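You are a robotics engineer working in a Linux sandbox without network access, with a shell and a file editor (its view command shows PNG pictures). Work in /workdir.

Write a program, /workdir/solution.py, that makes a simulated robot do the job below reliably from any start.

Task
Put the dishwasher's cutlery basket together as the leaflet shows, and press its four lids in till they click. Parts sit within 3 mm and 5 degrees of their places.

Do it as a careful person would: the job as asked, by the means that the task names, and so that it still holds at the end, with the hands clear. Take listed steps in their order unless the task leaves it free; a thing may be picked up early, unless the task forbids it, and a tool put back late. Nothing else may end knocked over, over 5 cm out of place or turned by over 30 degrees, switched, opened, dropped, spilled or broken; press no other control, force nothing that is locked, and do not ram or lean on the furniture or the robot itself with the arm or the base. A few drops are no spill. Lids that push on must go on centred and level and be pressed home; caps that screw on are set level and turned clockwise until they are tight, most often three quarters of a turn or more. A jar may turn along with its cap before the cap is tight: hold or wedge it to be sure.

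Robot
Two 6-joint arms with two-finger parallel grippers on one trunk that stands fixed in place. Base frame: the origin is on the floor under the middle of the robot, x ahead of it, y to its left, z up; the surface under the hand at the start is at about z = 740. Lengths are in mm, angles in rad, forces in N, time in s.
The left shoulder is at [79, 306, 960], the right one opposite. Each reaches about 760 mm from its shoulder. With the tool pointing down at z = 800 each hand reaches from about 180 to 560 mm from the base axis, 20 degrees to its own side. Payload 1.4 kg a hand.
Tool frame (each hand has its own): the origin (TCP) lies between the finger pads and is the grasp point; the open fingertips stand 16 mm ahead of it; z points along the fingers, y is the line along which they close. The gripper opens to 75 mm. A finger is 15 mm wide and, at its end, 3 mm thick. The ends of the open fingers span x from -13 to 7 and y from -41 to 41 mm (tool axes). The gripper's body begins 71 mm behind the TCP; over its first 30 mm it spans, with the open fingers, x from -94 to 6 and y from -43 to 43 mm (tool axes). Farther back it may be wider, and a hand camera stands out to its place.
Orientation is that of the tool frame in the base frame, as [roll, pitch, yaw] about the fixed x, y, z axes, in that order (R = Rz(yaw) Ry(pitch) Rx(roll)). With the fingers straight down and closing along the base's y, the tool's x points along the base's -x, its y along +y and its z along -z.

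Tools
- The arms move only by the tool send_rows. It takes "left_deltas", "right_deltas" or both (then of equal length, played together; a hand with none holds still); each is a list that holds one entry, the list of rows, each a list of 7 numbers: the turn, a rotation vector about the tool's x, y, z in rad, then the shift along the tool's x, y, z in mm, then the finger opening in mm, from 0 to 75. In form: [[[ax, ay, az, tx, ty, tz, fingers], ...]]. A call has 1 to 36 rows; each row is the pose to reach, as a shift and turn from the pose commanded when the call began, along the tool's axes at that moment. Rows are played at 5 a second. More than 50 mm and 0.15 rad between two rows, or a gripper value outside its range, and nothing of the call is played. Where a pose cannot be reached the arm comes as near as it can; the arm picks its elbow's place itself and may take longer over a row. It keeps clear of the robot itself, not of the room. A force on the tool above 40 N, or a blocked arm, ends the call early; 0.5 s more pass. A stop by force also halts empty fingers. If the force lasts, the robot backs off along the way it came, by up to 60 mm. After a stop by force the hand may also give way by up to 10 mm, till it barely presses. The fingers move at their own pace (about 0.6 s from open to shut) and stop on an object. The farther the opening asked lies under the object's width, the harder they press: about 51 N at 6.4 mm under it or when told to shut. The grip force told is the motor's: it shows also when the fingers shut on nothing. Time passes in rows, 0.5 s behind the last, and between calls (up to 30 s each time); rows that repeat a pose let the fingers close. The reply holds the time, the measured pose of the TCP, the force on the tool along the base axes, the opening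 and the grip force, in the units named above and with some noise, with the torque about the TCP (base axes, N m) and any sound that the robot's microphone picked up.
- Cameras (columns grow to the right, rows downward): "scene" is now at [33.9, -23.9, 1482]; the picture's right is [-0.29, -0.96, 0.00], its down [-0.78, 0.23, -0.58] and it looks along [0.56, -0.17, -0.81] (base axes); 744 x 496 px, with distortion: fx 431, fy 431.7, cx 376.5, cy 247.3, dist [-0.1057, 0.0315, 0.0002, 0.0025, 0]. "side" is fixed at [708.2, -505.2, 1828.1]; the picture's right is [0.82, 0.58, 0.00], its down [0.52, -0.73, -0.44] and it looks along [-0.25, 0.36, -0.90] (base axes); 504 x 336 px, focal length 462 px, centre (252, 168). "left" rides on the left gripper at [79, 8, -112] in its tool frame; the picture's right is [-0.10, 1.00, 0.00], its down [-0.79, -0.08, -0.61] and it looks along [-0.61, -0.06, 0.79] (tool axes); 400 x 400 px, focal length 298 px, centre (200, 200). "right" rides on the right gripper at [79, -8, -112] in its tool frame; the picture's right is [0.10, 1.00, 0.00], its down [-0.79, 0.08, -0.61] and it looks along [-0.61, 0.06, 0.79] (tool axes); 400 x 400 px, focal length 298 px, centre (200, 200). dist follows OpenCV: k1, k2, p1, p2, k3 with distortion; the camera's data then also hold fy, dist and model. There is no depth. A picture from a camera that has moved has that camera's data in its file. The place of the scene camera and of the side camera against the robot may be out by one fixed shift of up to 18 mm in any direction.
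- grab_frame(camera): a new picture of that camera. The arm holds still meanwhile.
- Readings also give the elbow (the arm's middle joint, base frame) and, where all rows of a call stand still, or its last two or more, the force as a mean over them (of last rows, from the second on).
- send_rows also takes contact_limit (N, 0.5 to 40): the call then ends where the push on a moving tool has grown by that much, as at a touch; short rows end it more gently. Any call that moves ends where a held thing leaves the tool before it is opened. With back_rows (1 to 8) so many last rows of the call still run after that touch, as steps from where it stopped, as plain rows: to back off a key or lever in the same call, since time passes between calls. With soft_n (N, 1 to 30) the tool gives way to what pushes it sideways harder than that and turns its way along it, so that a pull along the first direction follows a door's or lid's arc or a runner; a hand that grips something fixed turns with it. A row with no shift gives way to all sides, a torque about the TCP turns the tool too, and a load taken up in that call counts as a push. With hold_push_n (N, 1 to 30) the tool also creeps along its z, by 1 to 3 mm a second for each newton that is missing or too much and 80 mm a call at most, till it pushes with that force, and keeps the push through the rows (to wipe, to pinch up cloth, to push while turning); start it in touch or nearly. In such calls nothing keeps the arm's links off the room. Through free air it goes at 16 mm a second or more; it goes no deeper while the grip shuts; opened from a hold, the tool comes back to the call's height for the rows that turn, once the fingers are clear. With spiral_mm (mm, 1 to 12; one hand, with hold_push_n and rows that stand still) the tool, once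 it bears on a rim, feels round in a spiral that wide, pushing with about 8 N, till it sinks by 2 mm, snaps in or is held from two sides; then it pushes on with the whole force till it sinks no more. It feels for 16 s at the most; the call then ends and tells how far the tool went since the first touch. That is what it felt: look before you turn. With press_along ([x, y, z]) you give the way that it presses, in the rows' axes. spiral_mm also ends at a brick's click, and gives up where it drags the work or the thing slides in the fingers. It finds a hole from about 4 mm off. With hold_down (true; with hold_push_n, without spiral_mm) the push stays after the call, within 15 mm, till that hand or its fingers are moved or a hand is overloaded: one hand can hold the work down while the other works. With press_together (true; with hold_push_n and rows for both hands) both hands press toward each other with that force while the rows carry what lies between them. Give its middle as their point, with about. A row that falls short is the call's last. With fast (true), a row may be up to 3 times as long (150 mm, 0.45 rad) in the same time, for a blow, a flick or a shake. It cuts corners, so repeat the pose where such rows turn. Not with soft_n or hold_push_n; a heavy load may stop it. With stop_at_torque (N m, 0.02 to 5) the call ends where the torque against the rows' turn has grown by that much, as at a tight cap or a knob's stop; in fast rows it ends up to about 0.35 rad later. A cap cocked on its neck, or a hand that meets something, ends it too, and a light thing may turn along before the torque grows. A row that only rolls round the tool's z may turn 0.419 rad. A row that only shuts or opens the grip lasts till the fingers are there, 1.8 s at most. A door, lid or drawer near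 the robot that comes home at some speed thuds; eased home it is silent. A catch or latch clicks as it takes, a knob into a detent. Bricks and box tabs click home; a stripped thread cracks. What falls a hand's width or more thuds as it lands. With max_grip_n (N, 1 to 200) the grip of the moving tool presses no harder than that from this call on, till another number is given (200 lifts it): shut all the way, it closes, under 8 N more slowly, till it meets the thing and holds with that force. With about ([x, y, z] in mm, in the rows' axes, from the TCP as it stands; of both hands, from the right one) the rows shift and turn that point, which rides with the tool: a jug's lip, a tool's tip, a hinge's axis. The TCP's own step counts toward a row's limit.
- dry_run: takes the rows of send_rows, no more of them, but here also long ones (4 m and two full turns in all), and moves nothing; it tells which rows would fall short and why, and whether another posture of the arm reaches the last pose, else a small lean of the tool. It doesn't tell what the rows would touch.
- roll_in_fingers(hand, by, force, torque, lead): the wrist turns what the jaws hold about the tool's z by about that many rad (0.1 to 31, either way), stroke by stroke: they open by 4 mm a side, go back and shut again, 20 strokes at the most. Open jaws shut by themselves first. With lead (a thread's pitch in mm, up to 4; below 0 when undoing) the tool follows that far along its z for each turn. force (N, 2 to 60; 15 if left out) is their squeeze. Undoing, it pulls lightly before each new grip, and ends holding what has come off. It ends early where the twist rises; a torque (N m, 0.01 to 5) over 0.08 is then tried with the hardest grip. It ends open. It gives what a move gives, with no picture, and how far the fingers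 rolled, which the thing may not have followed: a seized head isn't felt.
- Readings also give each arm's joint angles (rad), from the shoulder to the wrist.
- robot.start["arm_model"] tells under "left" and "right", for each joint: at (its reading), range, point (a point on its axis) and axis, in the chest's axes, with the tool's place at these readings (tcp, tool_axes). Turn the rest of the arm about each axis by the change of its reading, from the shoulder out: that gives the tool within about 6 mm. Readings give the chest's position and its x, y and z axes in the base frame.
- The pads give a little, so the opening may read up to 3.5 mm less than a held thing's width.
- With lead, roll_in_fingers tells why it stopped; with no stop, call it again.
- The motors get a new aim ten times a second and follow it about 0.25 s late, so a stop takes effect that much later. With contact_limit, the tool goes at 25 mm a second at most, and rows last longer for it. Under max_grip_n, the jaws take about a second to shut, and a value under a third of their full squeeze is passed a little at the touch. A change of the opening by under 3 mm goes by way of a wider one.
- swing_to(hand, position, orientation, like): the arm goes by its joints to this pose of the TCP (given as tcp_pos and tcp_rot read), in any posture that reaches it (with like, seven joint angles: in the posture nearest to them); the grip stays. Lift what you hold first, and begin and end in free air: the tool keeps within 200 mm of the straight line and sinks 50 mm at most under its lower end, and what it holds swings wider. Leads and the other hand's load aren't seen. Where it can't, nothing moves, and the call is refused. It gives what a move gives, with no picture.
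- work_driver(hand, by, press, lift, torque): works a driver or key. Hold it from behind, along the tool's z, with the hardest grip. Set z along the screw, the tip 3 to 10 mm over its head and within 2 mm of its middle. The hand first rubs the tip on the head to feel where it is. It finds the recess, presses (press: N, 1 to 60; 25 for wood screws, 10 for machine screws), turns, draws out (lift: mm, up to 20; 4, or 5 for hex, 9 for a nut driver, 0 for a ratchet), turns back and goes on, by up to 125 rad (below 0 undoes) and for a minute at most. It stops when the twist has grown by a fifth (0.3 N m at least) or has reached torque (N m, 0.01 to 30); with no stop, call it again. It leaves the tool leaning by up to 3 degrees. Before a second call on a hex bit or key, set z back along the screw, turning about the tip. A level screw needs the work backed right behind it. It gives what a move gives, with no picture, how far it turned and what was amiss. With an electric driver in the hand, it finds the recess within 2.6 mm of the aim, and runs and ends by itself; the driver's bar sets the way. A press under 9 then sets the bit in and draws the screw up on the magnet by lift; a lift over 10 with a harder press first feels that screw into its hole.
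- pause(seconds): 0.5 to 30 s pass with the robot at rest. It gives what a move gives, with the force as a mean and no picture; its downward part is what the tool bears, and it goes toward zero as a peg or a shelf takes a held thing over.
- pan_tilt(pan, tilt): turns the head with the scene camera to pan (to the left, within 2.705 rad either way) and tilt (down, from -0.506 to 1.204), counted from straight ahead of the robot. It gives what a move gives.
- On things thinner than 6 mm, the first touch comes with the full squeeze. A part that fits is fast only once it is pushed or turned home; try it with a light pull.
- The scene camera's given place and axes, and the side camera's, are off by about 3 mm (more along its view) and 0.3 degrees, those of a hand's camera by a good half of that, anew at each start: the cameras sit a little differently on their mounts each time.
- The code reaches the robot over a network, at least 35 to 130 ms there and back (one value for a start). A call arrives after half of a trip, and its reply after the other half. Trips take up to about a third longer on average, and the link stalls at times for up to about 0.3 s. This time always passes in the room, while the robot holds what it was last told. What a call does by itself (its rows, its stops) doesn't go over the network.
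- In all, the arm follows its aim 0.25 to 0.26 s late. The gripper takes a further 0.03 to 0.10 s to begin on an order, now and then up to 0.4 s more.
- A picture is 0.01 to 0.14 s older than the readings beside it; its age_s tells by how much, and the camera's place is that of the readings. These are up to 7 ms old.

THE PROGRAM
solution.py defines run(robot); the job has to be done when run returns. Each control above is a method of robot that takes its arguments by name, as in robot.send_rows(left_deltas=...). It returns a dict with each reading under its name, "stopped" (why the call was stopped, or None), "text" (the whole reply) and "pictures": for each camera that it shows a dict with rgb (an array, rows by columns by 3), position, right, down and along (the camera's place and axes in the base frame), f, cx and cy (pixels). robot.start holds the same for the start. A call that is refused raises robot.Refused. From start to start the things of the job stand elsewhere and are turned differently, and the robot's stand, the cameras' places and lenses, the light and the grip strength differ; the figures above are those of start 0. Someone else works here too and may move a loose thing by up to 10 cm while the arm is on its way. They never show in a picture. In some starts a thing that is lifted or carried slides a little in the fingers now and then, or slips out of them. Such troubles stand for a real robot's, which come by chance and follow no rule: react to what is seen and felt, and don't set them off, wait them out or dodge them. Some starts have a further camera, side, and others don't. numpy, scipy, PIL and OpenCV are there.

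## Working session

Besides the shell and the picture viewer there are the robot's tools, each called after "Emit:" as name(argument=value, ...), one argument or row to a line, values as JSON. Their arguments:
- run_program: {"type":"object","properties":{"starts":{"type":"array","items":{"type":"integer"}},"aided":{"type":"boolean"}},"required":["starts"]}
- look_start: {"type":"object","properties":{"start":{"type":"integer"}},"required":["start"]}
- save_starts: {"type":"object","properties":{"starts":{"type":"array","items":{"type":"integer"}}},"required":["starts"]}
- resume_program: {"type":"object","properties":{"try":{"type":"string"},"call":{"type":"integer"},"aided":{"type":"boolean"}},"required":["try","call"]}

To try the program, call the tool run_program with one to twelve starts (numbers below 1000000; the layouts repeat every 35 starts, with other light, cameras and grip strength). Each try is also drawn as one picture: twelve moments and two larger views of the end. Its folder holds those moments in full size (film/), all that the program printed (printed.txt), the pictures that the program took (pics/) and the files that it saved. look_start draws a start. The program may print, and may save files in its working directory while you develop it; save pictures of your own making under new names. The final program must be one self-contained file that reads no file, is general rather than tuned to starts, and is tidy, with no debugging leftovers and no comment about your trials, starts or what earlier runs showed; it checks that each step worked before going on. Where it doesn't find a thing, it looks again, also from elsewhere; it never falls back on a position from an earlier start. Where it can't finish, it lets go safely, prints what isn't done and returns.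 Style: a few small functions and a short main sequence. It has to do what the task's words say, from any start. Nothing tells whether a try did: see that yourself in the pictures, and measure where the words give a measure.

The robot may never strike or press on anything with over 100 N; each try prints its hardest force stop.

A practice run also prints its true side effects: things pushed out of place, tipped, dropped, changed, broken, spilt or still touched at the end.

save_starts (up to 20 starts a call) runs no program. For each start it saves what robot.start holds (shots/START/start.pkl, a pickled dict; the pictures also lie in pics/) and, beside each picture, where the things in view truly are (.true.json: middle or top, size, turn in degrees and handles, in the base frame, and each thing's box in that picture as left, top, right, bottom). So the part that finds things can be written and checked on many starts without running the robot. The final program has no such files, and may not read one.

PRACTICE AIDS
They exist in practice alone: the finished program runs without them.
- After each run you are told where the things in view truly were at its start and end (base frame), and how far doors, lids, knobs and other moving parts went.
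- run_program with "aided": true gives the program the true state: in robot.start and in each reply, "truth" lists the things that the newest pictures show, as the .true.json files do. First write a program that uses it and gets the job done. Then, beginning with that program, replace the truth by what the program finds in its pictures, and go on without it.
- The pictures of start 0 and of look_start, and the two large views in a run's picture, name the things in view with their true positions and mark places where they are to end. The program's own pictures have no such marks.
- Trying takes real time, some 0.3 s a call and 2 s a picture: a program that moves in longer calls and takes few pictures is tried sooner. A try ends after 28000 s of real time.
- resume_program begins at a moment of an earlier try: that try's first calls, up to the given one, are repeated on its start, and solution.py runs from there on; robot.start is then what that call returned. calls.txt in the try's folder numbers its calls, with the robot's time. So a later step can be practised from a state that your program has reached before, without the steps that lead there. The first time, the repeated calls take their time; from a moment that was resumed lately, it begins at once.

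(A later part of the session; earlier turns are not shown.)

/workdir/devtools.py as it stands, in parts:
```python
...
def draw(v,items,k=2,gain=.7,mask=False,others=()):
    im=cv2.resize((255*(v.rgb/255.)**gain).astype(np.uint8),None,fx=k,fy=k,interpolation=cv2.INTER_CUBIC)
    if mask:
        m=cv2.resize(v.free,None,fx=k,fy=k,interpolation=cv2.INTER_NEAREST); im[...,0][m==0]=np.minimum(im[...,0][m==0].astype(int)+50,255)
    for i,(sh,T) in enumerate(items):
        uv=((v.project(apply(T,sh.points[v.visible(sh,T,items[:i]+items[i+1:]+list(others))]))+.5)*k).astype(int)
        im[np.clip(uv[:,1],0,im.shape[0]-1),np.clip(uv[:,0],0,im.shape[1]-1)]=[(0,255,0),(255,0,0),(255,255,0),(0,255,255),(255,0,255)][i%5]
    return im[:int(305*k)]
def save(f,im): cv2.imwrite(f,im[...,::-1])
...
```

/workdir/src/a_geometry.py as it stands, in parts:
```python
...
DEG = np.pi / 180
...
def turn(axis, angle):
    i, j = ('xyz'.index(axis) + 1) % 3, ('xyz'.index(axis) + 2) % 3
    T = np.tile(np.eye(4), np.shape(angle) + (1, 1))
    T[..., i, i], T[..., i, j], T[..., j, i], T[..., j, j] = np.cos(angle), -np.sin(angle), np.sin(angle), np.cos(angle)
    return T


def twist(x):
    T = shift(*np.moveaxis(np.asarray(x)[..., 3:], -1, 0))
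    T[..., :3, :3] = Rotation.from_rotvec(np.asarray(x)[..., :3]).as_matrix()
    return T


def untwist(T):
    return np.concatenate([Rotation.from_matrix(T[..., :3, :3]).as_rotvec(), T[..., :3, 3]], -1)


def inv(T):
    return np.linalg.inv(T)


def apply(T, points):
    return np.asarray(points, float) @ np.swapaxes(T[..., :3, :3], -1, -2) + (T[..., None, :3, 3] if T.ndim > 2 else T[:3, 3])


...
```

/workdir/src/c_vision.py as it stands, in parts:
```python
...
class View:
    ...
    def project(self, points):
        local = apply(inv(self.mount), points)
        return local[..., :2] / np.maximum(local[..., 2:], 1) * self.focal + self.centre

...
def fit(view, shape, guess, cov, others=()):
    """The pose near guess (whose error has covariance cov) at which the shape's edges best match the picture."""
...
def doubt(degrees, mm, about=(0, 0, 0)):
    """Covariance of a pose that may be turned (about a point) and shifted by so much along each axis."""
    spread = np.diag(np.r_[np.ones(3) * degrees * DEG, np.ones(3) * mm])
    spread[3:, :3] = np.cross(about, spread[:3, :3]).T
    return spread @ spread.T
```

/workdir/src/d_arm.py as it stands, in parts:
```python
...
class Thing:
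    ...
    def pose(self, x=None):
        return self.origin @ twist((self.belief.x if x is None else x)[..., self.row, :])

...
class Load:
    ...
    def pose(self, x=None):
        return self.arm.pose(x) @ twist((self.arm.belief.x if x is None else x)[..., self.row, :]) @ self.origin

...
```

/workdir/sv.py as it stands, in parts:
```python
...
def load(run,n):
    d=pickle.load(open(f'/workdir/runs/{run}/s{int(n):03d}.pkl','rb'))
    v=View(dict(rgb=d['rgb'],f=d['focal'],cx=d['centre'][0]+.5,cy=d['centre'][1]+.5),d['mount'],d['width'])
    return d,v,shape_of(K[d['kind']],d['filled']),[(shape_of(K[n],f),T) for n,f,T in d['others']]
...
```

```bash
cd /workdir && cat src/g_job.py
```

```text
# ---------------------------------------------------------------- planning

OPEN = 22.0
RIM = 95.0
LOOSE_LID = pinch(0, 0, 11.5, 90, range(0, 31, 5))


def cornered(kind, seat, inward, z, tilt=1):
    """A part's pose over its seat, tilted so that a corner on the camera's side leads; that corner is z above the rim."""
    side, raised = (np.array([-np.sign(inv(seat)[0, 3]), -1, 0]), (5, 7)) if kind is LID else (np.array([-1, 0, 0]), (11, 0))
    corner, slope = side * kind.half, tilt * side[:2] * raised / (2 * kind.half[:2])
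    return seat @ shift(*corner - side * inward + (0, 0, RIM - seat[2, 3] + z)) @ twist([-slope[1], slope[0], 0, 0, 0, 0]) @ shift(*-corner)


def hover(kind, seat, z=None):
    """Where a part waits over its seat; a lid keeps wide of the handle's bar."""
    if kind is LID:
        return shift(y=10 * np.sign(seat[1, 3])) @ cornered(kind, seat, 0, z or 44)
    return cornered(kind, seat, 0, 14)


def stations(kind, seat):
    """The poses of a part on its way into a seat that try the arm's reach the most."""
    return np.array([seat, cornered(kind, seat, 0, 0, 0), hover(kind, seat)])


def lifted(poses):
    return poses[..., None, :, :] @ shift(z=np.array([0, 50]))


def room(arm, ways, grips):
    """For each way (a row of a part's poses) and each grip, the least room that is left in the joints."""
    return arm.solve(ways[..., None, :, :] @ grips)[1].min(-2)


def graspable(cell, thing, tool):
    """Whether the open hand can come down to a pose at a thing."""
    points = apply(shift(z=np.array([0, 20, 45])) @ tool, hand(OPEN))
    return cell.clearance(points, [thing]).min() > 7 and (thing.kind is LID or cell.clearance(points).min() > 3)


def supply(cell, kind):
    """The loose parts of a kind, each both ways round, as (thing, seat or None, pose on that thing)."""
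    lying = [(thing, None, np.eye(4)) for thing in cell.all(kind)]
    standing = [(t, i, t.kind.seats[i][1]) for t in cell.things if t.kind is not BASKET for i in t.filled if t.kind.seats[i][0] is kind]
    return [(thing, seat, way) for thing, seat, pose in lying + standing for way in both_ways(pose)]


def empty_seats(cell, kind):
    return [(i, way) for i, (k, pose) in enumerate(BASKET.seats) if k is kind and i not in cell.basket.filled for way in both_ways(pose)]


def plans(cell, parts, grips, ways, merit=0):
    """Carries of one of the parts along one of the ways, the easiest first: arm, part, grip, the way's index."""
    arms = [arm for arm in cell.arms if not arm.load]
    sources = np.array([thing.pose() @ pose for thing, _, pose in parts])
    rooms = np.array([np.minimum(room(arm, lifted(sources), grips)[:, None], room(arm, ways, grips)) for arm in arms])
    merit = np.minimum(rooms, .3) + (merit - apart(sources[:, None], ways[:, 0])[0] / 3000)[..., None]
    can_take = functools.cache(lambda part, grip: graspable(cell, parts[part][0], sources[part] @ grips[grip]))
    for arm, part, way, grip in np.argwhere(rooms > .05)[np.argsort(-merit[rooms > .05])]:
        if can_take(part, grip) and cell.clearance(apply(ways[way, 0] @ grips[grip], hand(14.0)), cell.all(LID)) > 4:
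            LOG('plan', arms[arm].name, parts[part][0].kind.name, parts[part][1], 'grip', grip, 'room', rooms[arm, part, way, grip].round(2))  #DBG
            yield arms[arm], parts[part], grips[grip], way


def seating_plan(cell, kind, parts):
    """The easiest way to put one of the parts into an empty seat: arm, part, grip, seat; or None."""
    seats = empty_seats(cell, kind)
    ways = cell.basket.pose() @ np.array([stations(kind, seat) for _, seat in seats])
    for arm, part, grip, way in plans(cell, parts, kind.grips, ways):
        return arm, part, grip, seats[way]


def seat_room(arm, places, index, grips):
    """For poses of the basket, the room in the joints with the best of some grips at one seat."""
    kind, seat = BASKET.seats[index]
    solids = shape_of(BASKET, frozenset(range(4 * (kind is LID)))).solids
    return np.max([room(arm, places[..., None, :, :] @ stations(kind, way), grips[gap(apply(way @ grips, hand(14.0)), solids) > 4]).max(-1, initial=-1)
                   for way in both_ways(seat)], 0)


def holds(cell, arm, kind):
    """The grips with which an arm can take every plate of a kind; a lid can be laid ready for any grip."""
    if kind is LID:
        return LID.grips
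    rooms = room(arm, lifted(np.array([thing.pose() @ pose for thing, _, pose in supply(cell, kind)])), kind.grips)
    return kind.grips[np.maximum(rooms[::2], rooms[1::2]).min(0) > .06]


def ease(cell, places):
    """For poses of the basket, the room in the joints at the hardest of its empty seats."""
    return np.min([np.max([seat_room(arm, places, i, holds(cell, arm, kind)) for arm in cell.arms], 0)
                   for i, (kind, _) in enumerate(BASKET.seats) if i not in cell.basket.filled], 0)


def grid(area, step, degrees):
    x, y, yaw = np.meshgrid(*(np.arange(*span, step) for span in area.T), np.arange(0, 180, degrees) * DEG)
    return (shift(x, y, TABLE) @ turn('z', yaw)).reshape(-1, 4, 4)


def footprint(kind, places):
    return apply(places, shape_of(kind).skin[shape_of(kind).skin[:, 2] == 0])


def inside(area, kind, places):
    corners = apply(places, kind.half * [(1, 1, 0), (1, -1, 0), (-1, 1, 0), (-1, -1, 0)])[..., :2]
    return ((corners > area[0]) & (corners < area[1])).all((-1, -2))


def spacing(kind, places, other, poses):
    """For each of the places of one kind, the gap between its outline and those of another kind at some poses."""
    block = np.array([[-other.half, other.half]])
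    return np.min([gap(apply(inv(pose), footprint(kind, places)), block) for pose in poses], 0)


# ---------------------------------------------------------------- picking and placing

def grasp(cell, arm, thing, pose, grip, width):
    """Shuts the fingers on a part at a pose on a thing; gives the grip that came about."""
    def goal(z):
        return shift(z=z) @ thing.pose() @ pose @ grip
    if not cell.other(arm).load:
        cell.park(cell.other(arm))
    arm.opening = OPEN
    cell.travel(arm, *[goal(z) for z in (100, 70) if arm.solve(goal(z))[1] > .05][:1], goal(45))
    cell.confirm(arm, thing)
    arm.settle(goal(22))
    cell.confirm(arm, thing)
    arm.line(goal(0), step=5)
    if apart(arm.pose(), goal(0))[0] > 5:
        raise Lost(thing)
    arm.settle(goal(0), 1.2, 5)
    miss = untwist(inv(goal(0)) @ arm.pose())
    arm.fingers(0.0)
    arm.clicked = False
    LOG('grasp', thing.kind.name, 'miss', miss * ([57] * 3 + [1] * 3), 'after', untwist(inv(goal(0)) @ arm.pose()) * ([57] * 3 + [1] * 3), 'width', arm.width)  #DBG
    if not width - 2 < arm.width < width + 4:
        raise Lost(thing)
    return grip @ twist(miss * (0, 1, 0, 1, 0, 1))


def take(cell, arm, part, grip):
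    thing, seat, pose = part
    kind = thing.kind if seat is None else thing.kind.seats[seat][0]
    arm.load = Load(arm, kind, grasp(cell, arm, thing, pose, grip, kind.width))
    if seat is None:
        cell.things.remove(thing)
    else:
        thing.filled -= {seat}
    arm.rise(105)


def release(arm):
    arm.fingers(arm.width + 8)
    arm.load = None
    arm.rise(45)


def set_aside(cell, lid, way=()):
    """Lays a lid where it is easy to take for an empty seat, off the way that the basket is to go."""
    goal = way[-1] if len(way) else cell.basket.pose()
    spots = grid(cell.area, 12, 30)
    spots = spots[inside(cell.area, LID, spots)]
    free = np.min([spacing(LID, spots, BASKET, [goal]) - 20]
                  + [spacing(LID, spots, t.kind, [t.pose()]) - 8 * (t.kind is not LID) for t in cell.things if t is not lid], 0)
    spots, free = spots[free > 9], free[free > 9]
    off_way = spacing(LID, spots, BASKET, [*way[::2], goal]) > 12
    spots, free = both_ways(spots[off_way]), np.repeat(free[off_way], 2)
    if not len(spots):
        raise Trouble('there is no free spot for a lid')
    later = np.max([np.minimum(room(arm, lifted(spots), grip[None])[:, 0], max(seat_room(arm, goal, i, grip[None]) for i, _ in empty_seats(cell, LID)))
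                    for arm in cell.arms for grip in LID.grips], 0)
    merit = 2 * np.repeat(np.minimum(np.maximum(later[::2], later[1::2]), .2), 2) + np.minimum(free, 40) / 200
    ready = functools.cache(lambda i: seating_plan(cell, LID, [(lid, None, pose) for pose in both_ways(inv(lid.pose()) @ spots[2 * i])]))
    for arm, part, grip, index in plans(cell, [(lid, None, pose) for pose in both_ways(np.eye(4))], LOOSE_LID, lifted(spots), merit):
        if len(way) or ready(index // 2):
            break
    else:
        raise Trouble('a lid is out of reach')
    take(cell, arm, part, grip)

    def at(z):
        return spots[index] @ shift(z=z) @ arm.load.grip
    cell.travel(arm, at(50))
    cell.see(arm, arm.look(), arm.load)
    arm.settle(at(10), 2)
    arm.line(at(-2), step=4, push=0)
    LOG('aside', fmt(spots[index]), fmt(arm.load.pose()))  #DBG
    release(arm)
    lid.put(spots[index], resting(2, 3))
    cell.things.append(lid)
    cell.confirm(arm, lid)


def drag_plan(cell):
    """The best way for the basket to a place where all its empty seats are in reach: its poses, arm, grip, lids in the way."""
    basket, best = cell.basket, []
    places = grid(np.array([(370, -160), (540, 120)]), 15, 15)
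    places = both_ways(places[inside(cell.area, BASKET, places)])
    places = places[apart(basket.pose(), places)[1] <= 90]
    mm, degrees = apart(basket.pose(), places)
    rooms = ease(cell, places)
    cost = mm + degrees - 400 * np.minimum(rooms, .2) + 1000 * (rooms < .08)
    stands = [t for t in cell.things if t.kind in (RACK, STAND)]
    grips = (both_ways(np.eye(4))[:, None] @ BASKET.grips).reshape(-1, 4, 4)
    grips = grips[[graspable(cell, basket, basket.pose() @ grip) for grip in grips]]
    for i in np.argsort(cost):
        if best and cost[i] > best[0][0] or rooms[i] < .08:
            break
        way = between(basket.pose(), places[i], 15)
        gaps = np.min([spacing(t.kind, t.pose(), BASKET, way[len(way) // 3:]) - 12 * (t.kind is RACK) - 18 * (t.kind is STAND) for t in stands])
        if gaps < 8:
            continue
        lids = [lid for lid in cell.all(LID) if spacing(LID, lid.pose(), BASKET, way) < 10 or spacing(LID, lid.pose(), BASKET, way[-1:]) < 30]
        options = [(spare, arm, grip) for arm in cell.arms if not arm.load for spare, grip in zip(room(arm, lifted(way), grips).min(0), grips)]
        for spare, arm, grip in sorted(options, key=lambda option: -option[0]):
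            if spare > .05 and cell.clearance(apply(way @ grip, hand(OPEN)), [basket] + lids).min() > 10:
                best = sorted(best + [(cost[i] + 70 * len(lids) - 3 * min(gaps - 30, 0), way, arm, grip, lids)], key=lambda p: p[0])
                break
    if not best:
        raise Trouble('the basket cannot be brought within reach')
    return best[0][1:]


def arrange(cell):
    """Draws the basket nearer if any of its empty seats is hard to reach."""
    basket = cell.basket
    LOG('ease', ease(cell, basket.pose()[None]))  #DBG
    if ease(cell, basket.pose()[None])[0] > .07:
        return
    way, arm, grip, lids = drag_plan(cell)
    LOG('drag', arm.name, fmt(basket.pose()), '->', fmt(way[-1]), 'lids', len(lids), 'ease', ease(cell, way[-1:]))  #DBG
    for lid in lids:
        set_aside(cell, lid, way)
    grip = grasp(cell, arm, basket, np.eye(4), grip, BASKET.width)
    arm.line(*(shift(z=2) @ way @ grip), way[-1] @ grip, step=10, push=0)
    arm.line(way[-1] @ grip, push=0)
    reached = arm.pose() @ inv(grip)
    LOG('dragged', fmt(reached))  #DBG
    basket.put(shift(*reached[:2, 3], TABLE) @ turn('z', np.arctan2(reached[1, 0], reached[0, 0])), resting(3, 5))
    release(arm)
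    cell.confirm(arm, basket)


# ---------------------------------------------------------------- putting a part in

def advance(arm, *goals, step=4, push=0):
    """Moves the held part through some poses; gives by how much its highest corner stayed above the last."""
    corners = arm.load.kind.half * [(1, 1, 0), (1, -1, 0), (-1, 1, 0), (-1, -1, 0)]
    arm.line(*(goal @ arm.load.grip for goal in goals), step=step, push=push)
    short = (apply(arm.load.pose(), corners) - apply(goals[-1], corners))[:, 2].max()
    LOG('   advance', 'push', round(push, 1), 'short', short.round(1), 'err', untwist(inv(goals[-1]) @ arm.load.pose()) * ([57] * 3 + [1] * 3), 'z', (arm.load.pose()[2, 3] - TABLE).round(1))  #DBG
    return short


def enter(cell, arm, seat, aside):
    """Brings one corner of the part in first, lays it against the wall and lets the rest down."""
    kind, basket = arm.load.kind, cell.basket
    inset = np.array([2.5, 1.5, 0])

    def at(inward, z, tilt=1):
        return basket.pose() @ cornered(kind, seat, inward, z, tilt) @ shift(y=aside)
    if kind is LID:
        arm.line(basket.pose() @ hover(kind, seat, 8) @ arm.load.grip)
    arm.settle(at(inset, 5) @ arm.load.grip, 1.5)
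    cell.confirm(arm, basket)
    arm.settle(at(inset, 3) @ arm.load.grip)
    cell.belief.loosen(basket.row, resting(1, 2))
    for goals in ([at(inset, -4)], [at(-1.5, -4), at(-1.2, -4.5, 0)]):
        if advance(arm, *goals) > 2 and advance(arm, goals[-1], push=.7) > 2:
            return False
    return True


def lower(cell, arm, seat):
    """Lets a plate down in short steps. Where it catches, it is eased back, aimed anew and tried a little to one side."""
    def height():
        return (inv(cell.basket.pose() @ seat) @ arm.load.pose())[2, 3]
    for aside in (0, 0, 1.2, -1.2, 2.2, -2.2):
        cell.belief.loosen(cell.basket.row, resting(1, 2))
        cell.confirm(arm, cell.basket)
        place, push = cell.basket.pose() @ seat @ shift(y=aside), 0
        advance(arm, place @ shift(z=height()))
        while push < 3:
            start = height()
            if start < 1.5:
                return True
            short = advance(arm, place @ shift(z=max(start - (6 if start > 76 or push > 1 else 10), -1.5)), step=5, push=push)
            push = np.clip(push + .3 * short, 0, 2.9) if start - height() > 2 else push + 1.5
        advance(arm, place @ shift(z=height() + 5))
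    return False


def click(cell, arm, seat):
    """Presses a lid straight down, harder each time, till it clicks."""
    place = cell.basket.pose() @ seat
    for push in (0, 5, 10, 15, 20, 25):
        if not arm.clicked:
            advance(arm, place, push=push)
    advance(arm, place, push=1)
    return arm.clicked


def gauge(cell, arm):
    """Measures how the part lies in the fingers and where the basket is; a plate is also seen broadside by the other hand."""
    load, helper = arm.load, cell.other(arm)
    view = arm.look()
    cell.confirm(arm, cell.basket, view)
    cell.belief.loosen(load.row, doubt([.1, 2, .1], [1.5, .1, 1.5]))
    cell.see(arm, view, load)
    if load.kind is not LID:
        view = cell.glance(helper, apply(load.pose(), (0, 0, 10)), 280, load.pose()[:3, 1])
        if view:
            cell.see(helper, view, cell.basket)
            cell.see(helper, view, load)
    LOG('gauge', cell.belief.x[load.row] * ([57] * 3 + [1] * 3), 'width', arm.width)  #DBG


def insert(cell, arm, index, seat):
    kind, basket = arm.load.kind, cell.basket
    cell.travel(arm, basket.pose() @ hover(kind, seat) @ arm.load.grip)
    for aside in (0, 0, 1, -1):
        gauge(cell, arm)
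        if enter(cell, arm, seat, aside) and (click if kind is LID else lower)(cell, arm, seat):
            break
        LOG('RETRY')  #DBG
        place = basket.pose() @ seat
        arm.line(place @ shift(z=max((inv(place) @ arm.load.pose())[2, 3], RIM + 8 - seat[2, 3])) @ arm.load.grip,
                 *(basket.pose() @ hover(kind, seat, z) @ arm.load.grip for z in (8, None)), push=0)
        cell.belief.loosen(basket.row, resting(2, 5))
    else:
        raise Trouble(f'the {kind.name} did not go in')
    release(arm)
    basket.filled |= {index}
    cell.belief.loosen(basket.row, resting(1, 3))
    cell.confirm(arm, basket)


def install(cell, kind):
    arrange(cell)
    found = seating_plan(cell, kind, supply(cell, kind))
    if not found and kind is LID:
        set_aside(cell, cell.all(LID)[0])
        found = seating_plan(cell, kind, supply(cell, kind))
    if not found:
        raise Trouble(f'no hand can bring a {kind.name} to its seat')
    arm, part, grip, seat = found
    take(cell, arm, part, grip)
    insert(cell, arm, *seat)
```

```bash
cd /workdir && cat cl.py sv.py lg.sh core.py; ls runs | tail -30; ls runs/019_start13 | head -20; python3 cl.py 019_start26 7; python3 cl.py 019_start24 6
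```

```text
# cl.py run part_index [n] : compact log of the part's insertion
import sys,re
L=open(f'/workdir/runs/{sys.argv[1]}/log.txt').read().split('=====')
k=int(sys.argv[2]);n=int(sys.argv[3]) if len(sys.argv)>3 else 40
ls=L[k].split('\n');i=max([j for j,l in enumerate(ls) if 'grasp' in l] or [0])
out=[]
for l in ls[i+(int(sys.argv[4]) if len(sys.argv)>4 else 0):]:
    l=re.sub(r'^\[ *\d+ c(\d+)\] *','',l);l=re.sub(r'(-?\d+\.\d\d)',lambda m:'%.1f'%float(m[1]),l);l=re.sub(' +',' ',l).replace('[ ','[').replace(' ]',']').replace('-0.0','0').replace('0.0','0')
    if l.startswith(('travel','Traceback',' ','<')) or not l: continue
    out.append(l.replace('advance push','p').replace('short','s').replace('err ','').replace('Thing ','').replace('innov ',''))
print('\n'.join(out[:n]))
# sv.py run n1 n2 ... [k=..] overlay of saved fits
from core import *
import sys
def load(run,n):
    d=pickle.load(open(f'/workdir/runs/{run}/s{int(n):03d}.pkl','rb'))
    v=View(dict(rgb=d['rgb'],f=d['focal'],cx=d['centre'][0]+.5,cy=d['centre'][1]+.5),d['mount'],d['width'])
    return d,v,shape_of(K[d['kind']],d['filled']),[(shape_of(K[n],f),T) for n,f,T in d['others']]
if __name__=='__main__':
    run=sys.argv[1];ims=[]
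    for n in sys.argv[2:]:
        raw=n.endswith('r');d,v,sh,oth=load(run,n.rstrip('r'))
        im=draw(v,[] if raw else [(sh,d['pose'])],k=1.6,others=oth);im=np.ascontiguousarray(im);cv2.putText(im,n,(5,15),0,.5,(255,0,0));ims.append(im)
    while len(ims)%2: ims.append(ims[0]*0)
    save('v/sv.png',np.vstack([np.hstack(ims[i:i+2]) for i in range(0,len(ims),2)]))
#!/bin/bash
# lg.sh rundir from-pattern [n lines]
tr -s ' ' < runs/$1/log.txt | sed 's/\[ /[/g; s/ \]/]/g' | cut -c1-140 | awk -v p="$2" '$0~p{f=1} f' | grep -v "File \|~~\|\^^" | head -${3:-50}
import glob
for f in sorted(glob.glob('/workdir/src/[a-y]_*.py'))+['/workdir/devtools.py']: exec(compile(open(f).read(),f,'exec'))
K={k.name:k for k in (BASKET,RACK,STAND,LID,DIVIDER,HANDLE)}
011_start26
012_start11
013_start24
013_start59
014_start3
014_start38
015_start0
015_start1
015_start14
015_start17
015_start21
015_start22
015_start24
015_start29
015_start33
015_start34
015_start5
015_start8
016_start0
016_start26
017_start0
018_start21
019_start0
019_start13
019_start17
019_start21
019_start24
019_start26
019_start34
019_start5
calls.txt
film
film.png
joints.pkl
log.txt
pics
printed.txt
s001.pkl
s002.pkl
s003.pkl
s004.pkl
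s005.pkl
s006.pkl
s007.pkl
s008.pkl
s009.pkl
s010.pkl
s011.pkl
s012.pkl
s013.pkl
grasp lid miss [0.1 -0.1 -0.1 0.1 -0.4 0] after [0 -0.1 0 0.2 -0.1 -0.1] width 5.6
see#81 right basket s 39.8 q 0.4 [0.3 -0.4 0.3 -0.8 -5.2 -1.9]
see#82 right Load lid s 43.1 q 0.6 [3.6 -0.1 -0.3 1.0 1.0 1.5]
gauge [0.1 -3.3 0.1 0 -0.9 -1.4] width 5.6
see#83 right basket s 93.4 q 0.5 [-0.4 0.3 0 0.6 -1.8 2.8]
p 0 s -0.8 [0.1 0.1 -0.1 0.7 -0.2 -0.9] z 96.3
p 0 s 4.3 [0.5 0.1 0.3 -0.9 0.1 4.0] z 94.7
p 0.7 s 4.2 [0.2 0.3 0.1 -1.0 0 3.9] z 94.6
RETRY
see#84 right basket s 52.7 q 0.4 [-0.8 -0.3 -0.9 1.8 0.1 -1.3]
see#85 right Load lid s 42.2 q 0.6 [0.3 -0.1 0 0.1 -0.2 0.2]
gauge [0.1 -3.6 0.1 0.2 -0.9 -1.6] width 5.6
see#86 right basket s 88.5 q 0.5 [0.1 0.3 0.3 -0.6 -2.5 1.8]
p 0 s 0.9 [0.1 0.1 -0.1 0.9 -0.1 0.8] z 98.0
p 0 s 2.9 [0.2 0.3 -0. -0.3 -0.1 2.6] z 93.3
p 0.7 s 0.9 [0 -0. -0.1 0.2 -0.4 0.9] z 91.6
p 0 s 5.1 [0.1 0.2 0.1 -0.7 0.1 4.8] z 91.1
p 5 s 0.7 [0.1 0.1 0 -0.2 -0.7 0.7] z 86.9
p 10 s -0.4 [-0.1 0 0 -0.4 -1.2 -0.5] z 85.8
p 15 s -1.4 [-0.3 -0.1 0 0.5 -1.4 -1.6] z 84.6
p 20 s -2.4 [-0.5 -0.1 0 0.7 -1.5 -2.8] z 83.5
p 25 s -4.7 [-0.9 -0.4 0 2.0 -3.3 -5.5] z 80.8
p 1 s 4.0 [0.5 0 -0.1 0.4 0.8 3.8] z 90
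RETRY
see#87 right basket s 55.7 q 0.4 [-0.5 -0.3 -0.2 -0.2 0.5 -1.1]
see#88 right Load lid s 40.9 q 0.6 [0.7 0 0 0 0.2 0.1]
gauge [0.1 -4.3 0.1 0.3 -0.9 -1.6] width 5.6
see#89 right basket s 84.9 q 0.4 [0.3 0.2 0.1 -0.7 -1.8 1.3]
p 0 s -0.1 [0.1 0 0 -0.5 0 -0.1] z 97.2
p 0 s 1.8 [0.3 0 0.1 0.4 0.1 1.7] z 92.4
p 0 s 4.2 [0.3 0.1 0.2 -1.2 0.3 4.0] z 90.3
p 5 s 0.9 [0.1 0 -0.2 0.7 0.5 0.8] z 87.1
p 10 s 0 [0.1 0.1 -0. 0.2 0 -0.2] z 86.1
p 15 s -1.6 [-0. 0 0 0.6 -0.5 -1.7] z 84.6
p 20 s -3.0 [0 0.1 -0.1 1.1 -1.4 -3.1] z 83.2
p 25 s -5.2 [-0.5 -0.2 0 1.8 -3.8 -5.6] z 80.7
p 1 s 3.6 [0.3 -0.1 -0.2 0.3 1.1 3.5] z 89.7
RETRY
see#90 right basket s 56.1 q 0.4 [-0.3 -0.3 -0.3 0.2 0.9 -0.9]
see#91 right Load lid s 40.9 q 0.6 [0.6 -0.1 0 0.1 0.2 0.1]
grasp lid miss [0 -0.2 -0.1 -0.8 -0.1 -0.3] after [0.1 -0.1 -0.2 -0.9 0.2 -0.1] width 6.0
see#88 left basket s 51.6 q 0.4 [-0.1 -0.1 0.4 -1.3 -0.7 0.6]
see#89 left Load lid s 42.9 q 0.6 [3.9 0.2 0.1 -0.8 0.8 0.3]
gauge [-0.1 -3.5 0.1 0.7 0.7 -0.5] width 6.0
see#90 left basket s 79.4 q 0.4 [0.6 0.1 0.1 -0.1 0.9 0.8]
p 0 s -1.5 [-0.1 -0.1 -0.1 1.2 -0.9 -1.5] z 95.8
p 0 s 6.3 [0.9 -0.4 -0.4 2.8 1.5 5.5] z 96.4
p 0.7 s 6.3 [0.6 -0.3 0.2 0.9 2.4 5.8] z 96.7
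RETRY
see#91 left basket s 48.6 q 0.4 [0.1 0 0.5 3.1 0.4 -0.3]
see#92 left Load lid s 43.6 q 0.6 [0.7 -0.2 0.2 0.1 0 0.2]
gauge [-0.1 -4.1 -0.1 1.0 0.7 -0.8] width 6.0
see#93 left basket s 71.7 q 0.4 [0.2 0 0 -2.7 1.4 1.5]
p 0 s -2.6 [-0.1 0 -0.2 0.6 -1.7 -2.4] z 94.7
p 0 s 1.6 [0.3 0.2 -0.2 1.5 0.9 1.3] z 92.1
p 0 s 4.7 [0.3 0 0.1 -0.2 0.2 4.6] z 91.0
p 5 s 1.9 [0.1 0.2 0 -0. -0.7 1.7] z 88.0
p 10 s 0.9 [0.2 0.2 0.2 -1.7 -0.5 0.6] z 87.0
p 15 s 0.2 [-0.2 0.3 -0.1 0.6 -1.7 -0.1] z 86.2
p 20 s -0.7 [-0.3 0.3 0 -1.6 -1.4 -1.0] z 85.3
p 25 s -2.8 [-0.8 0.5 -0.2 0.3 -4.0 -3.5] z 82.8
p 1 s 5.1 [0.4 0.1 0.1 -1. 1.7 4.9] z 91.3
RETRY
see#94 left basket s 47.6 q 0.3 [0.1 -0.2 0.3 2.2 -1.5 -1.0]
see#95 left Load lid s 43.8 q 0.6 [0.2 -0.2 0.1 0.1 0 0.1]
gauge [-0.1 -4.4 -0.1 1.1 0.7 -0.9] width 6.0
see#96 left basket s 69.4 q 0.4 [0.3 -0.1 -0.2 -1.9 1.7 -0.1]
p 0 s -0.8 [-0.1 0.2 0.1 -1.6 0.2 -1.0] z 96.4
p 0 s 1.9 [0.4 -0.1 -0.5 1.1 0.5 1.7] z 92.5
p 0 s 5.8 [0.5 -0.2 -0.1 0.1 1.0 5.5] z 91.8
p 5 s 2.7 [0.3 0 -0.1 -0.3 -0.1 2.6] z 88.9
p 10 s 1.8 [0.1 0 -0.1 -0.6 -0.5 1.8] z 88.1
p 15 s 1.1 [-0.1 0.2 -0.2 -0.1 -1.1 0.9] z 87.3
p 20 s 0.3 [-0.1 0.2 -0.2 -0.4 -1.0 0] z 86.4
p 25 s -2.0 [-0.7 0.3 -0.1 -1.1 -3.0 -2.6] z 83.8
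p 1 s 3.3 [0.5 -0.1 -0.1 -0.5 1.1 3.0] z 89.3
RETRY
see#97 left basket s 46.1 q 0.3 [-0.2 0.1 0.2 2.1 -2.3 -0.6]
see#98 left Load lid s 43.1 q 0.6 [0. -0. -0. 0. -0. 0.]
gauge [-0.1 -4.4 -0.1 1.1 0.7 -0.9] width 6.0
```

View /workdir/start0/pics/000_scene.png

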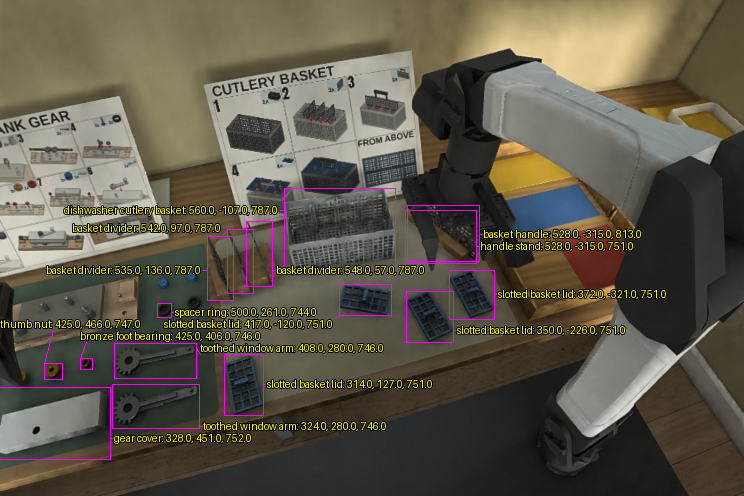

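```bash
cd /workdir && cat runs/019_start26/printed.txt | tail -20; python3 sv.py 019_start26 81 82 83 83r 86 86r; for k in 5 6; do python3 cl.py 019_start26 $k; done; grep -n "plan\|=====" runs/019_start26/log.txt
```

```text
FAIL the lid did not go in
658 s
grasp lid miss [0.1 0.2 0.1 -1.0 -0.4 0] after [0 0.1 0.1 -1.6 -0.2 0.1] width 5.9
see#69 left basket s 71.3 q 0.3 [0.3 0.3 0.2 -3.7 1.4 0.2]
see#70 left Load lid s 20.5 q 0.4 [-0.6 0.4 -0.1 0 -0.4 0.1]
gauge [-0.2 0.5 0.2 0 -0.1 -0.2] width 5.9
see#71 left basket s 108.2 q 0.5 [0.1 0 0.3 -2.2 1.1 0.2]
p 0 s -0.2 [0 0 0 0.3 -0.7 -0.2] z 96.9
p 0 s 0.5 [0 -0.3 -0.1 0.7 0.9 0.3] z 91.1
p 0 s 1.9 [0 -0.1 0.1 0.2 -1.2 1.8] z 88.1
p 5 s 1.0 [-0.4 -0.1 -0.1 -0.7 -1.7 0.7] z 86.9
p 10 s -0.5 [-0.7 0.1 -0.3 0.5 -3.7 -0.8] z 85.4
!! None ['heard: snap']
p 15 s -2.3 [-1.1 0 -0.1 -1.2 -3.7 -2.7] z 83.5
p 1 s 0.8 [-0.3 0.1 -0.2 0.6 -1.9 0.6] z 86.8
see#72 left basket s 94.8 q 0.3 [0.1 -0.2 0 0.3 -0.8 0.5]
grasp lid miss [0.1 0 0 -0.3 0.6 -0.4] after [-0.2 -0.3 0.1 -1.4 0.2 -0.1] width 5.8
see#75 left basket s 65.6 q 0.3 [0.7 0 0.3 -2.4 2.2 1.5]
see#76 left Load lid s 21.8 q 0.4 [4.0 0.4 0.2 -0.2 1.2 1.6]
gauge [-0.2 -3.6 0.1 0.2 0.1 -0.8] width 5.8
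see#77 left basket s 108.2 q 0.5 [0 -0.2 -0.2 0.9 0.4 0.1]
p 0 s -0.4 [0.1 -0.1 0 0.1 0.7 -0.6] z 96.4
p 0 s 1.3 [0.1 -0.1 -0.3 0.4 1.5 1.2] z 91.7
p 0 s 5.5 [0.4 -0.2 0.1 1.3 1.9 5.1] z 91.1
p 5 s 1.3 [0.2 -0.2 0 1.3 0.6 1.1] z 87.0
!! None ['heard: snap']
p 10 s -0.9 [-0.1 -0.1 -0.1 1.2 -0.4 -1.0] z 84.9
p 1 s 1.5 [0.3 -0.1 0 0.9 1.4 1.3] z 87.3
see#78 left basket s 100.1 q 0.4 [0 -0.1 0.1 1.1 0.4 -0.5]
29:[  30 c14] ===== divider
31:[  31 c14] plan left rack 0 grip 2 room 0.39
59:[  98 c48] ===== divider
61:[  98 c48] plan left rack 1 grip 3 room 0.39
111:[ 217 c111] ===== divider
113:[ 217 c111] plan left rack 2 grip 5 room 0.43
142:[ 292 c150] ===== handle
144:[ 292 c150] plan right stand 0 grip 0 room 0.32
173:[ 367 c186] ===== lid
175:[ 367 c186] plan left lid None grip 3 room 0.77
195:[ 421 c212] ===== lid
197:[ 421 c212] plan left lid None grip 3 room 0.44
215:[ 479 c239] ===== lid
217:[ 479 c239] plan right lid None grip 2 room 0.32
```

View /workdir/v/sv.png

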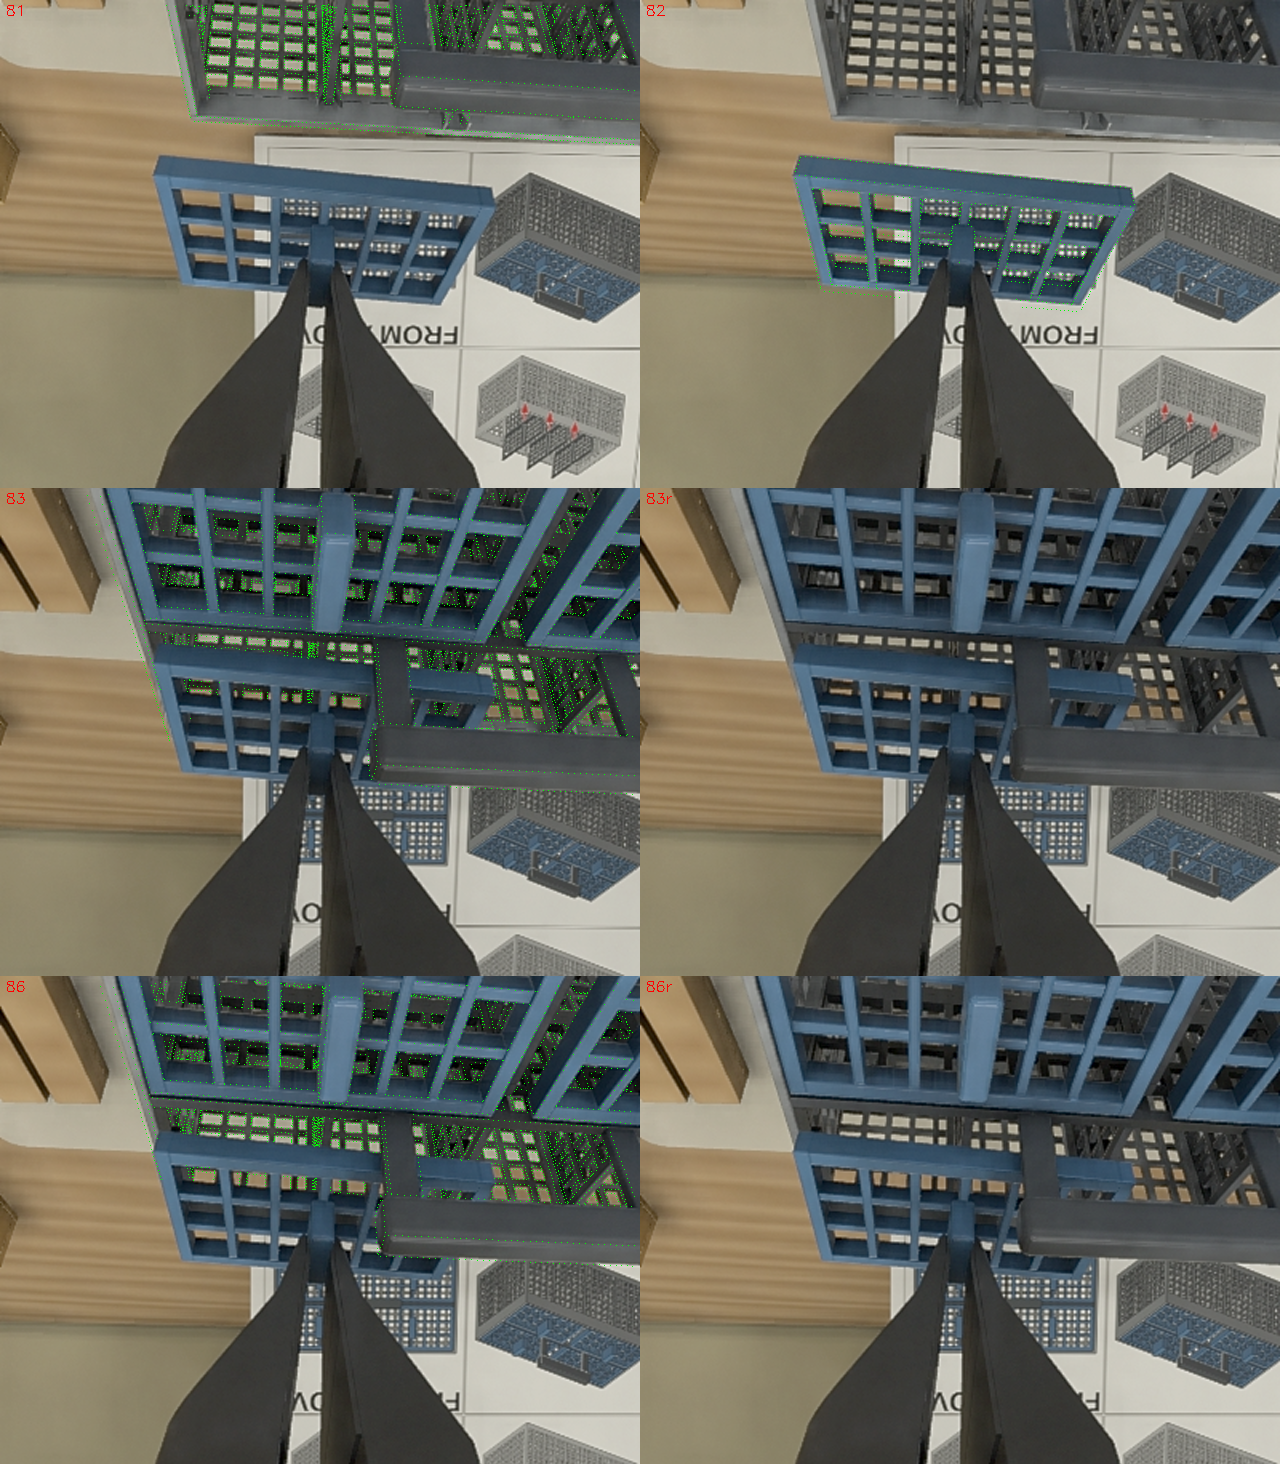

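```bash
cd /workdir && cat > t7.py <<'E'
from sv import *
def scan(run,n):
    d,v,sh,oth=load(run,n)
    g=d['guess'];out=[]
    for a in range(-20,21,4):
        g2=turn('y',a*DEG)@g
        cov=doubt([.3,2,.3],[1.5,.5,1.5])
        A=np.zeros((6,6));
        # tool-frame covariance into the part's frame
        J=untwist(inv(g2)@twist(np.eye(6)*1e-5)@g2).T*1e5
        f=fit(v,sh,g2,J@cov@J.T+doubt(.3,.5),oth)
        print(a,round(f.score,1),round(f.quality,2),untwist(f.pose@inv(g))*([57]*3+[1]*3))
        out.append(f)
    f=max(out,key=lambda f:f.score)
    return draw(v,[(sh,f.pose)],k=2,others=oth)
ims=[scan(*a.split(':')) for a in sys.argv[1:]]
while len(ims)%2: ims.append(ims[0]*0)
save('v/sv.png',np.vstack([np.hstack(ims[i:i+2]) for i in range(0,len(ims),2)]))
E
python3 t7.py 019_start26:82 019_start26:76 019_start24:89 019_start26:70
```

```text
-20 16.2 0.25 [ -0.06 -18.67   0.13  -2.51  -0.24  -2.38]
-16 22.7 0.34 [ 0.08 -4.44  0.13  0.06 -0.88 -1.18]
-12 32.6 0.48 [ 0.06 -4.09  0.12  0.14 -0.9  -1.15]
-8 39.8 0.59 [ 0.05 -3.88  0.13  0.17 -0.91 -1.41]
-4 42.4 0.63 [ 0.05 -3.68  0.13  0.06 -0.93 -1.36]
0 41.1 0.62 [ 0.05 -3.31  0.15  0.   -0.9  -1.35]
4 37.4 0.59 [ 0.08  0.05  0.16 -0.21 -0.92 -0.68]
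8 31.6 0.5 [ 0.08  0.08  0.16 -0.15 -0.93 -0.81]
12 13.8 0.25 [-0.05 12.45  0.11  1.05 -0.35  0.51]
16 13.6 0.28 [-0.04 19.9   0.08 -0.15  0.54  1.13]
20 15.7 0.32 [-0.06 20.14  0.08  0.03  0.64  0.84]
-20 10.7 0.21 [  0.05 -15.78  -0.03  -1.23   0.12  -0.36]
-16 13.4 0.26 [  0.05 -15.06   0.01  -1.01   0.09  -1.02]
-12 16.8 0.31 [-0.02 -6.63 -0.04  1.04  0.09 -0.83]
-8 21.1 0.4 [-0.09 -5.22  0.05  0.71  0.08 -0.82]
-4 22.5 0.43 [-0.12 -4.4   0.09  0.49  0.05 -0.82]
0 21.2 0.43 [ 0.04  0.21 -0.1  -0.32  0.15 -0.41]
4 20.2 0.41 [ 0.08  1.29 -0.13 -0.47  0.19 -0.46]
8 17.3 0.37 [ 0.07  4.59 -0.15 -1.03  0.23 -0.35]
12 10.1 0.23 [-0.05  8.05 -0.18 -1.58  0.28 -0.09]
16 7.7 0.19 [ 0.16 17.98 -0.23 -2.09 -0.12 -1.32]
20 7.9 0.2 [ 0.06 18.59 -0.16 -2.04 -0.04 -1.53]
-20 14.5 0.21 [  0.04 -18.31   0.05  -1.01  -0.05  -2.48]
-16 25.6 0.37 [-0.06 -4.93  0.02  0.94  0.7  -0.43]
-12 34.8 0.5 [-0.1  -4.52  0.05  0.89  0.66 -0.52]
-8 41.4 0.6 [-0.12 -4.2   0.03  0.98  0.68 -0.63]
-4 43.3 0.63 [-0.1  -4.1   0.04  0.92  0.65 -0.64]
0 41.1 0.6 [-0.11 -3.81  0.05  0.88  0.68 -0.64]
4 34.5 0.5 [-0.13 -3.51  0.07  0.77  0.67 -0.41]
8 25.3 0.38 [-0.21  0.29  0.1   0.52  0.66  0.12]
12 12.3 0.23 [-0.04 16.47  0.03  0.77  0.19 -0.54]
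16 16.1 0.31 [-0.07 18.79  0.04  0.74  0.46  0.49]
20 16.7 0.32 [-0.05 19.14  0.02  1.01  0.42  0.06]
-20 10.6 0.2 [  0.13 -16.91  -0.04  -0.85  -0.13   0.01]
-16 12.5 0.24 [  0.08 -15.32   0.01  -0.89  -0.02  -0.54]
-12 14.2 0.25 [ 0.08 -7.03  0.09  1.66  0.   -0.74]
-8 19.4 0.35 [ 0.1  -5.19  0.03  1.14  0.04 -0.59]
-4 20.8 0.38 [ 0.11 -4.18  0.04  0.86  0.06 -0.52]
0 20.5 0.4 [-0.1   0.49  0.12  0.17 -0.05 -0.31]
4 19.4 0.39 [-0.1   1.21  0.17 -0.02 -0.05 -0.34]
8 15.7 0.33 [ 0.07  4.17 -0.03 -0.49  0.07 -0.09]
12 9.7 0.2 [ 0.11  4.47  0.04 -0.65  0.06 -0.09]
16 8.1 0.2 [-0.15 18.04  0.22 -1.78  0.35 -0.54]
20 8.4 0.2 [-0.19 18.63  0.19 -1.58  0.44 -1.02]
```

View /workdir/v/sv.png

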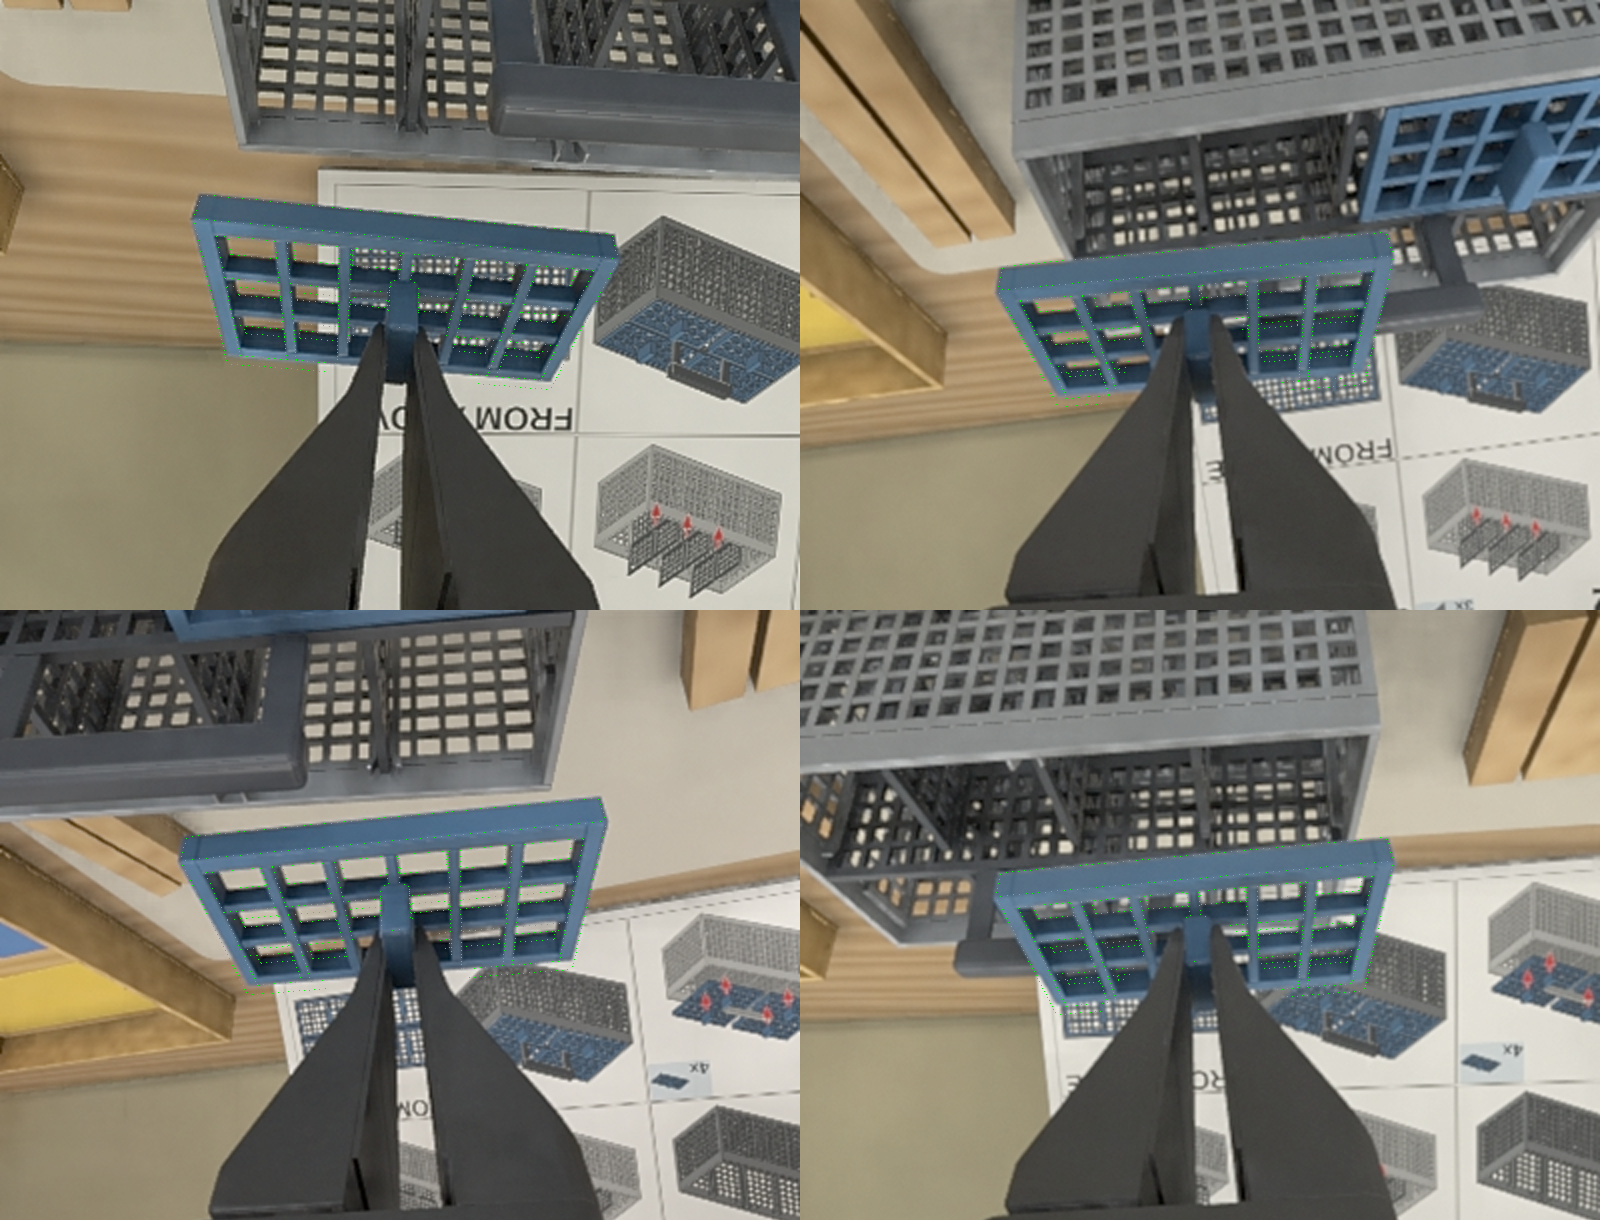

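```bash
cd /workdir && cat > t8.py <<'E'
from sv import *
def scan(run,n):
    d,v,sh,oth=load(run,n)
    g=d['guess']
    cov=doubt([.3,.3,.3],[1.,1,1.])
    J=untwist(inv(g)@twist(np.eye(6)*1e-5)@g).T*1e5
    f=fit(v,sh,g,J@cov@J.T+doubt(.1,.3),oth)
    print(round(f.score,1),round(f.quality,2),untwist(f.pose@inv(g))*([57]*3+[1]*3))
    uv=v.project(apply(f.pose,sh.skin));lo=(uv.min(0)-8).astype(int);hi=(uv.max(0)+8).astype(int)
    k=6
    a=draw(v,[(sh,f.pose)],k=k,others=oth)[lo[1]*k:(lo[1]+110)*k,lo[0]*k:(lo[0]+230)*k]
    b=draw(v,[],k=k)[lo[1]*k:(lo[1]+110)*k,lo[0]*k:(lo[0]+230)*k]
    return np.vstack([a,b])
save('v/sv.png',scan(*sys.argv[1].split(':')))
E
python3 t8.py 019_start24:89
```

```text
32.9 0.5 [-0.07 -0.06  0.08  0.5   0.71  0.15]
```

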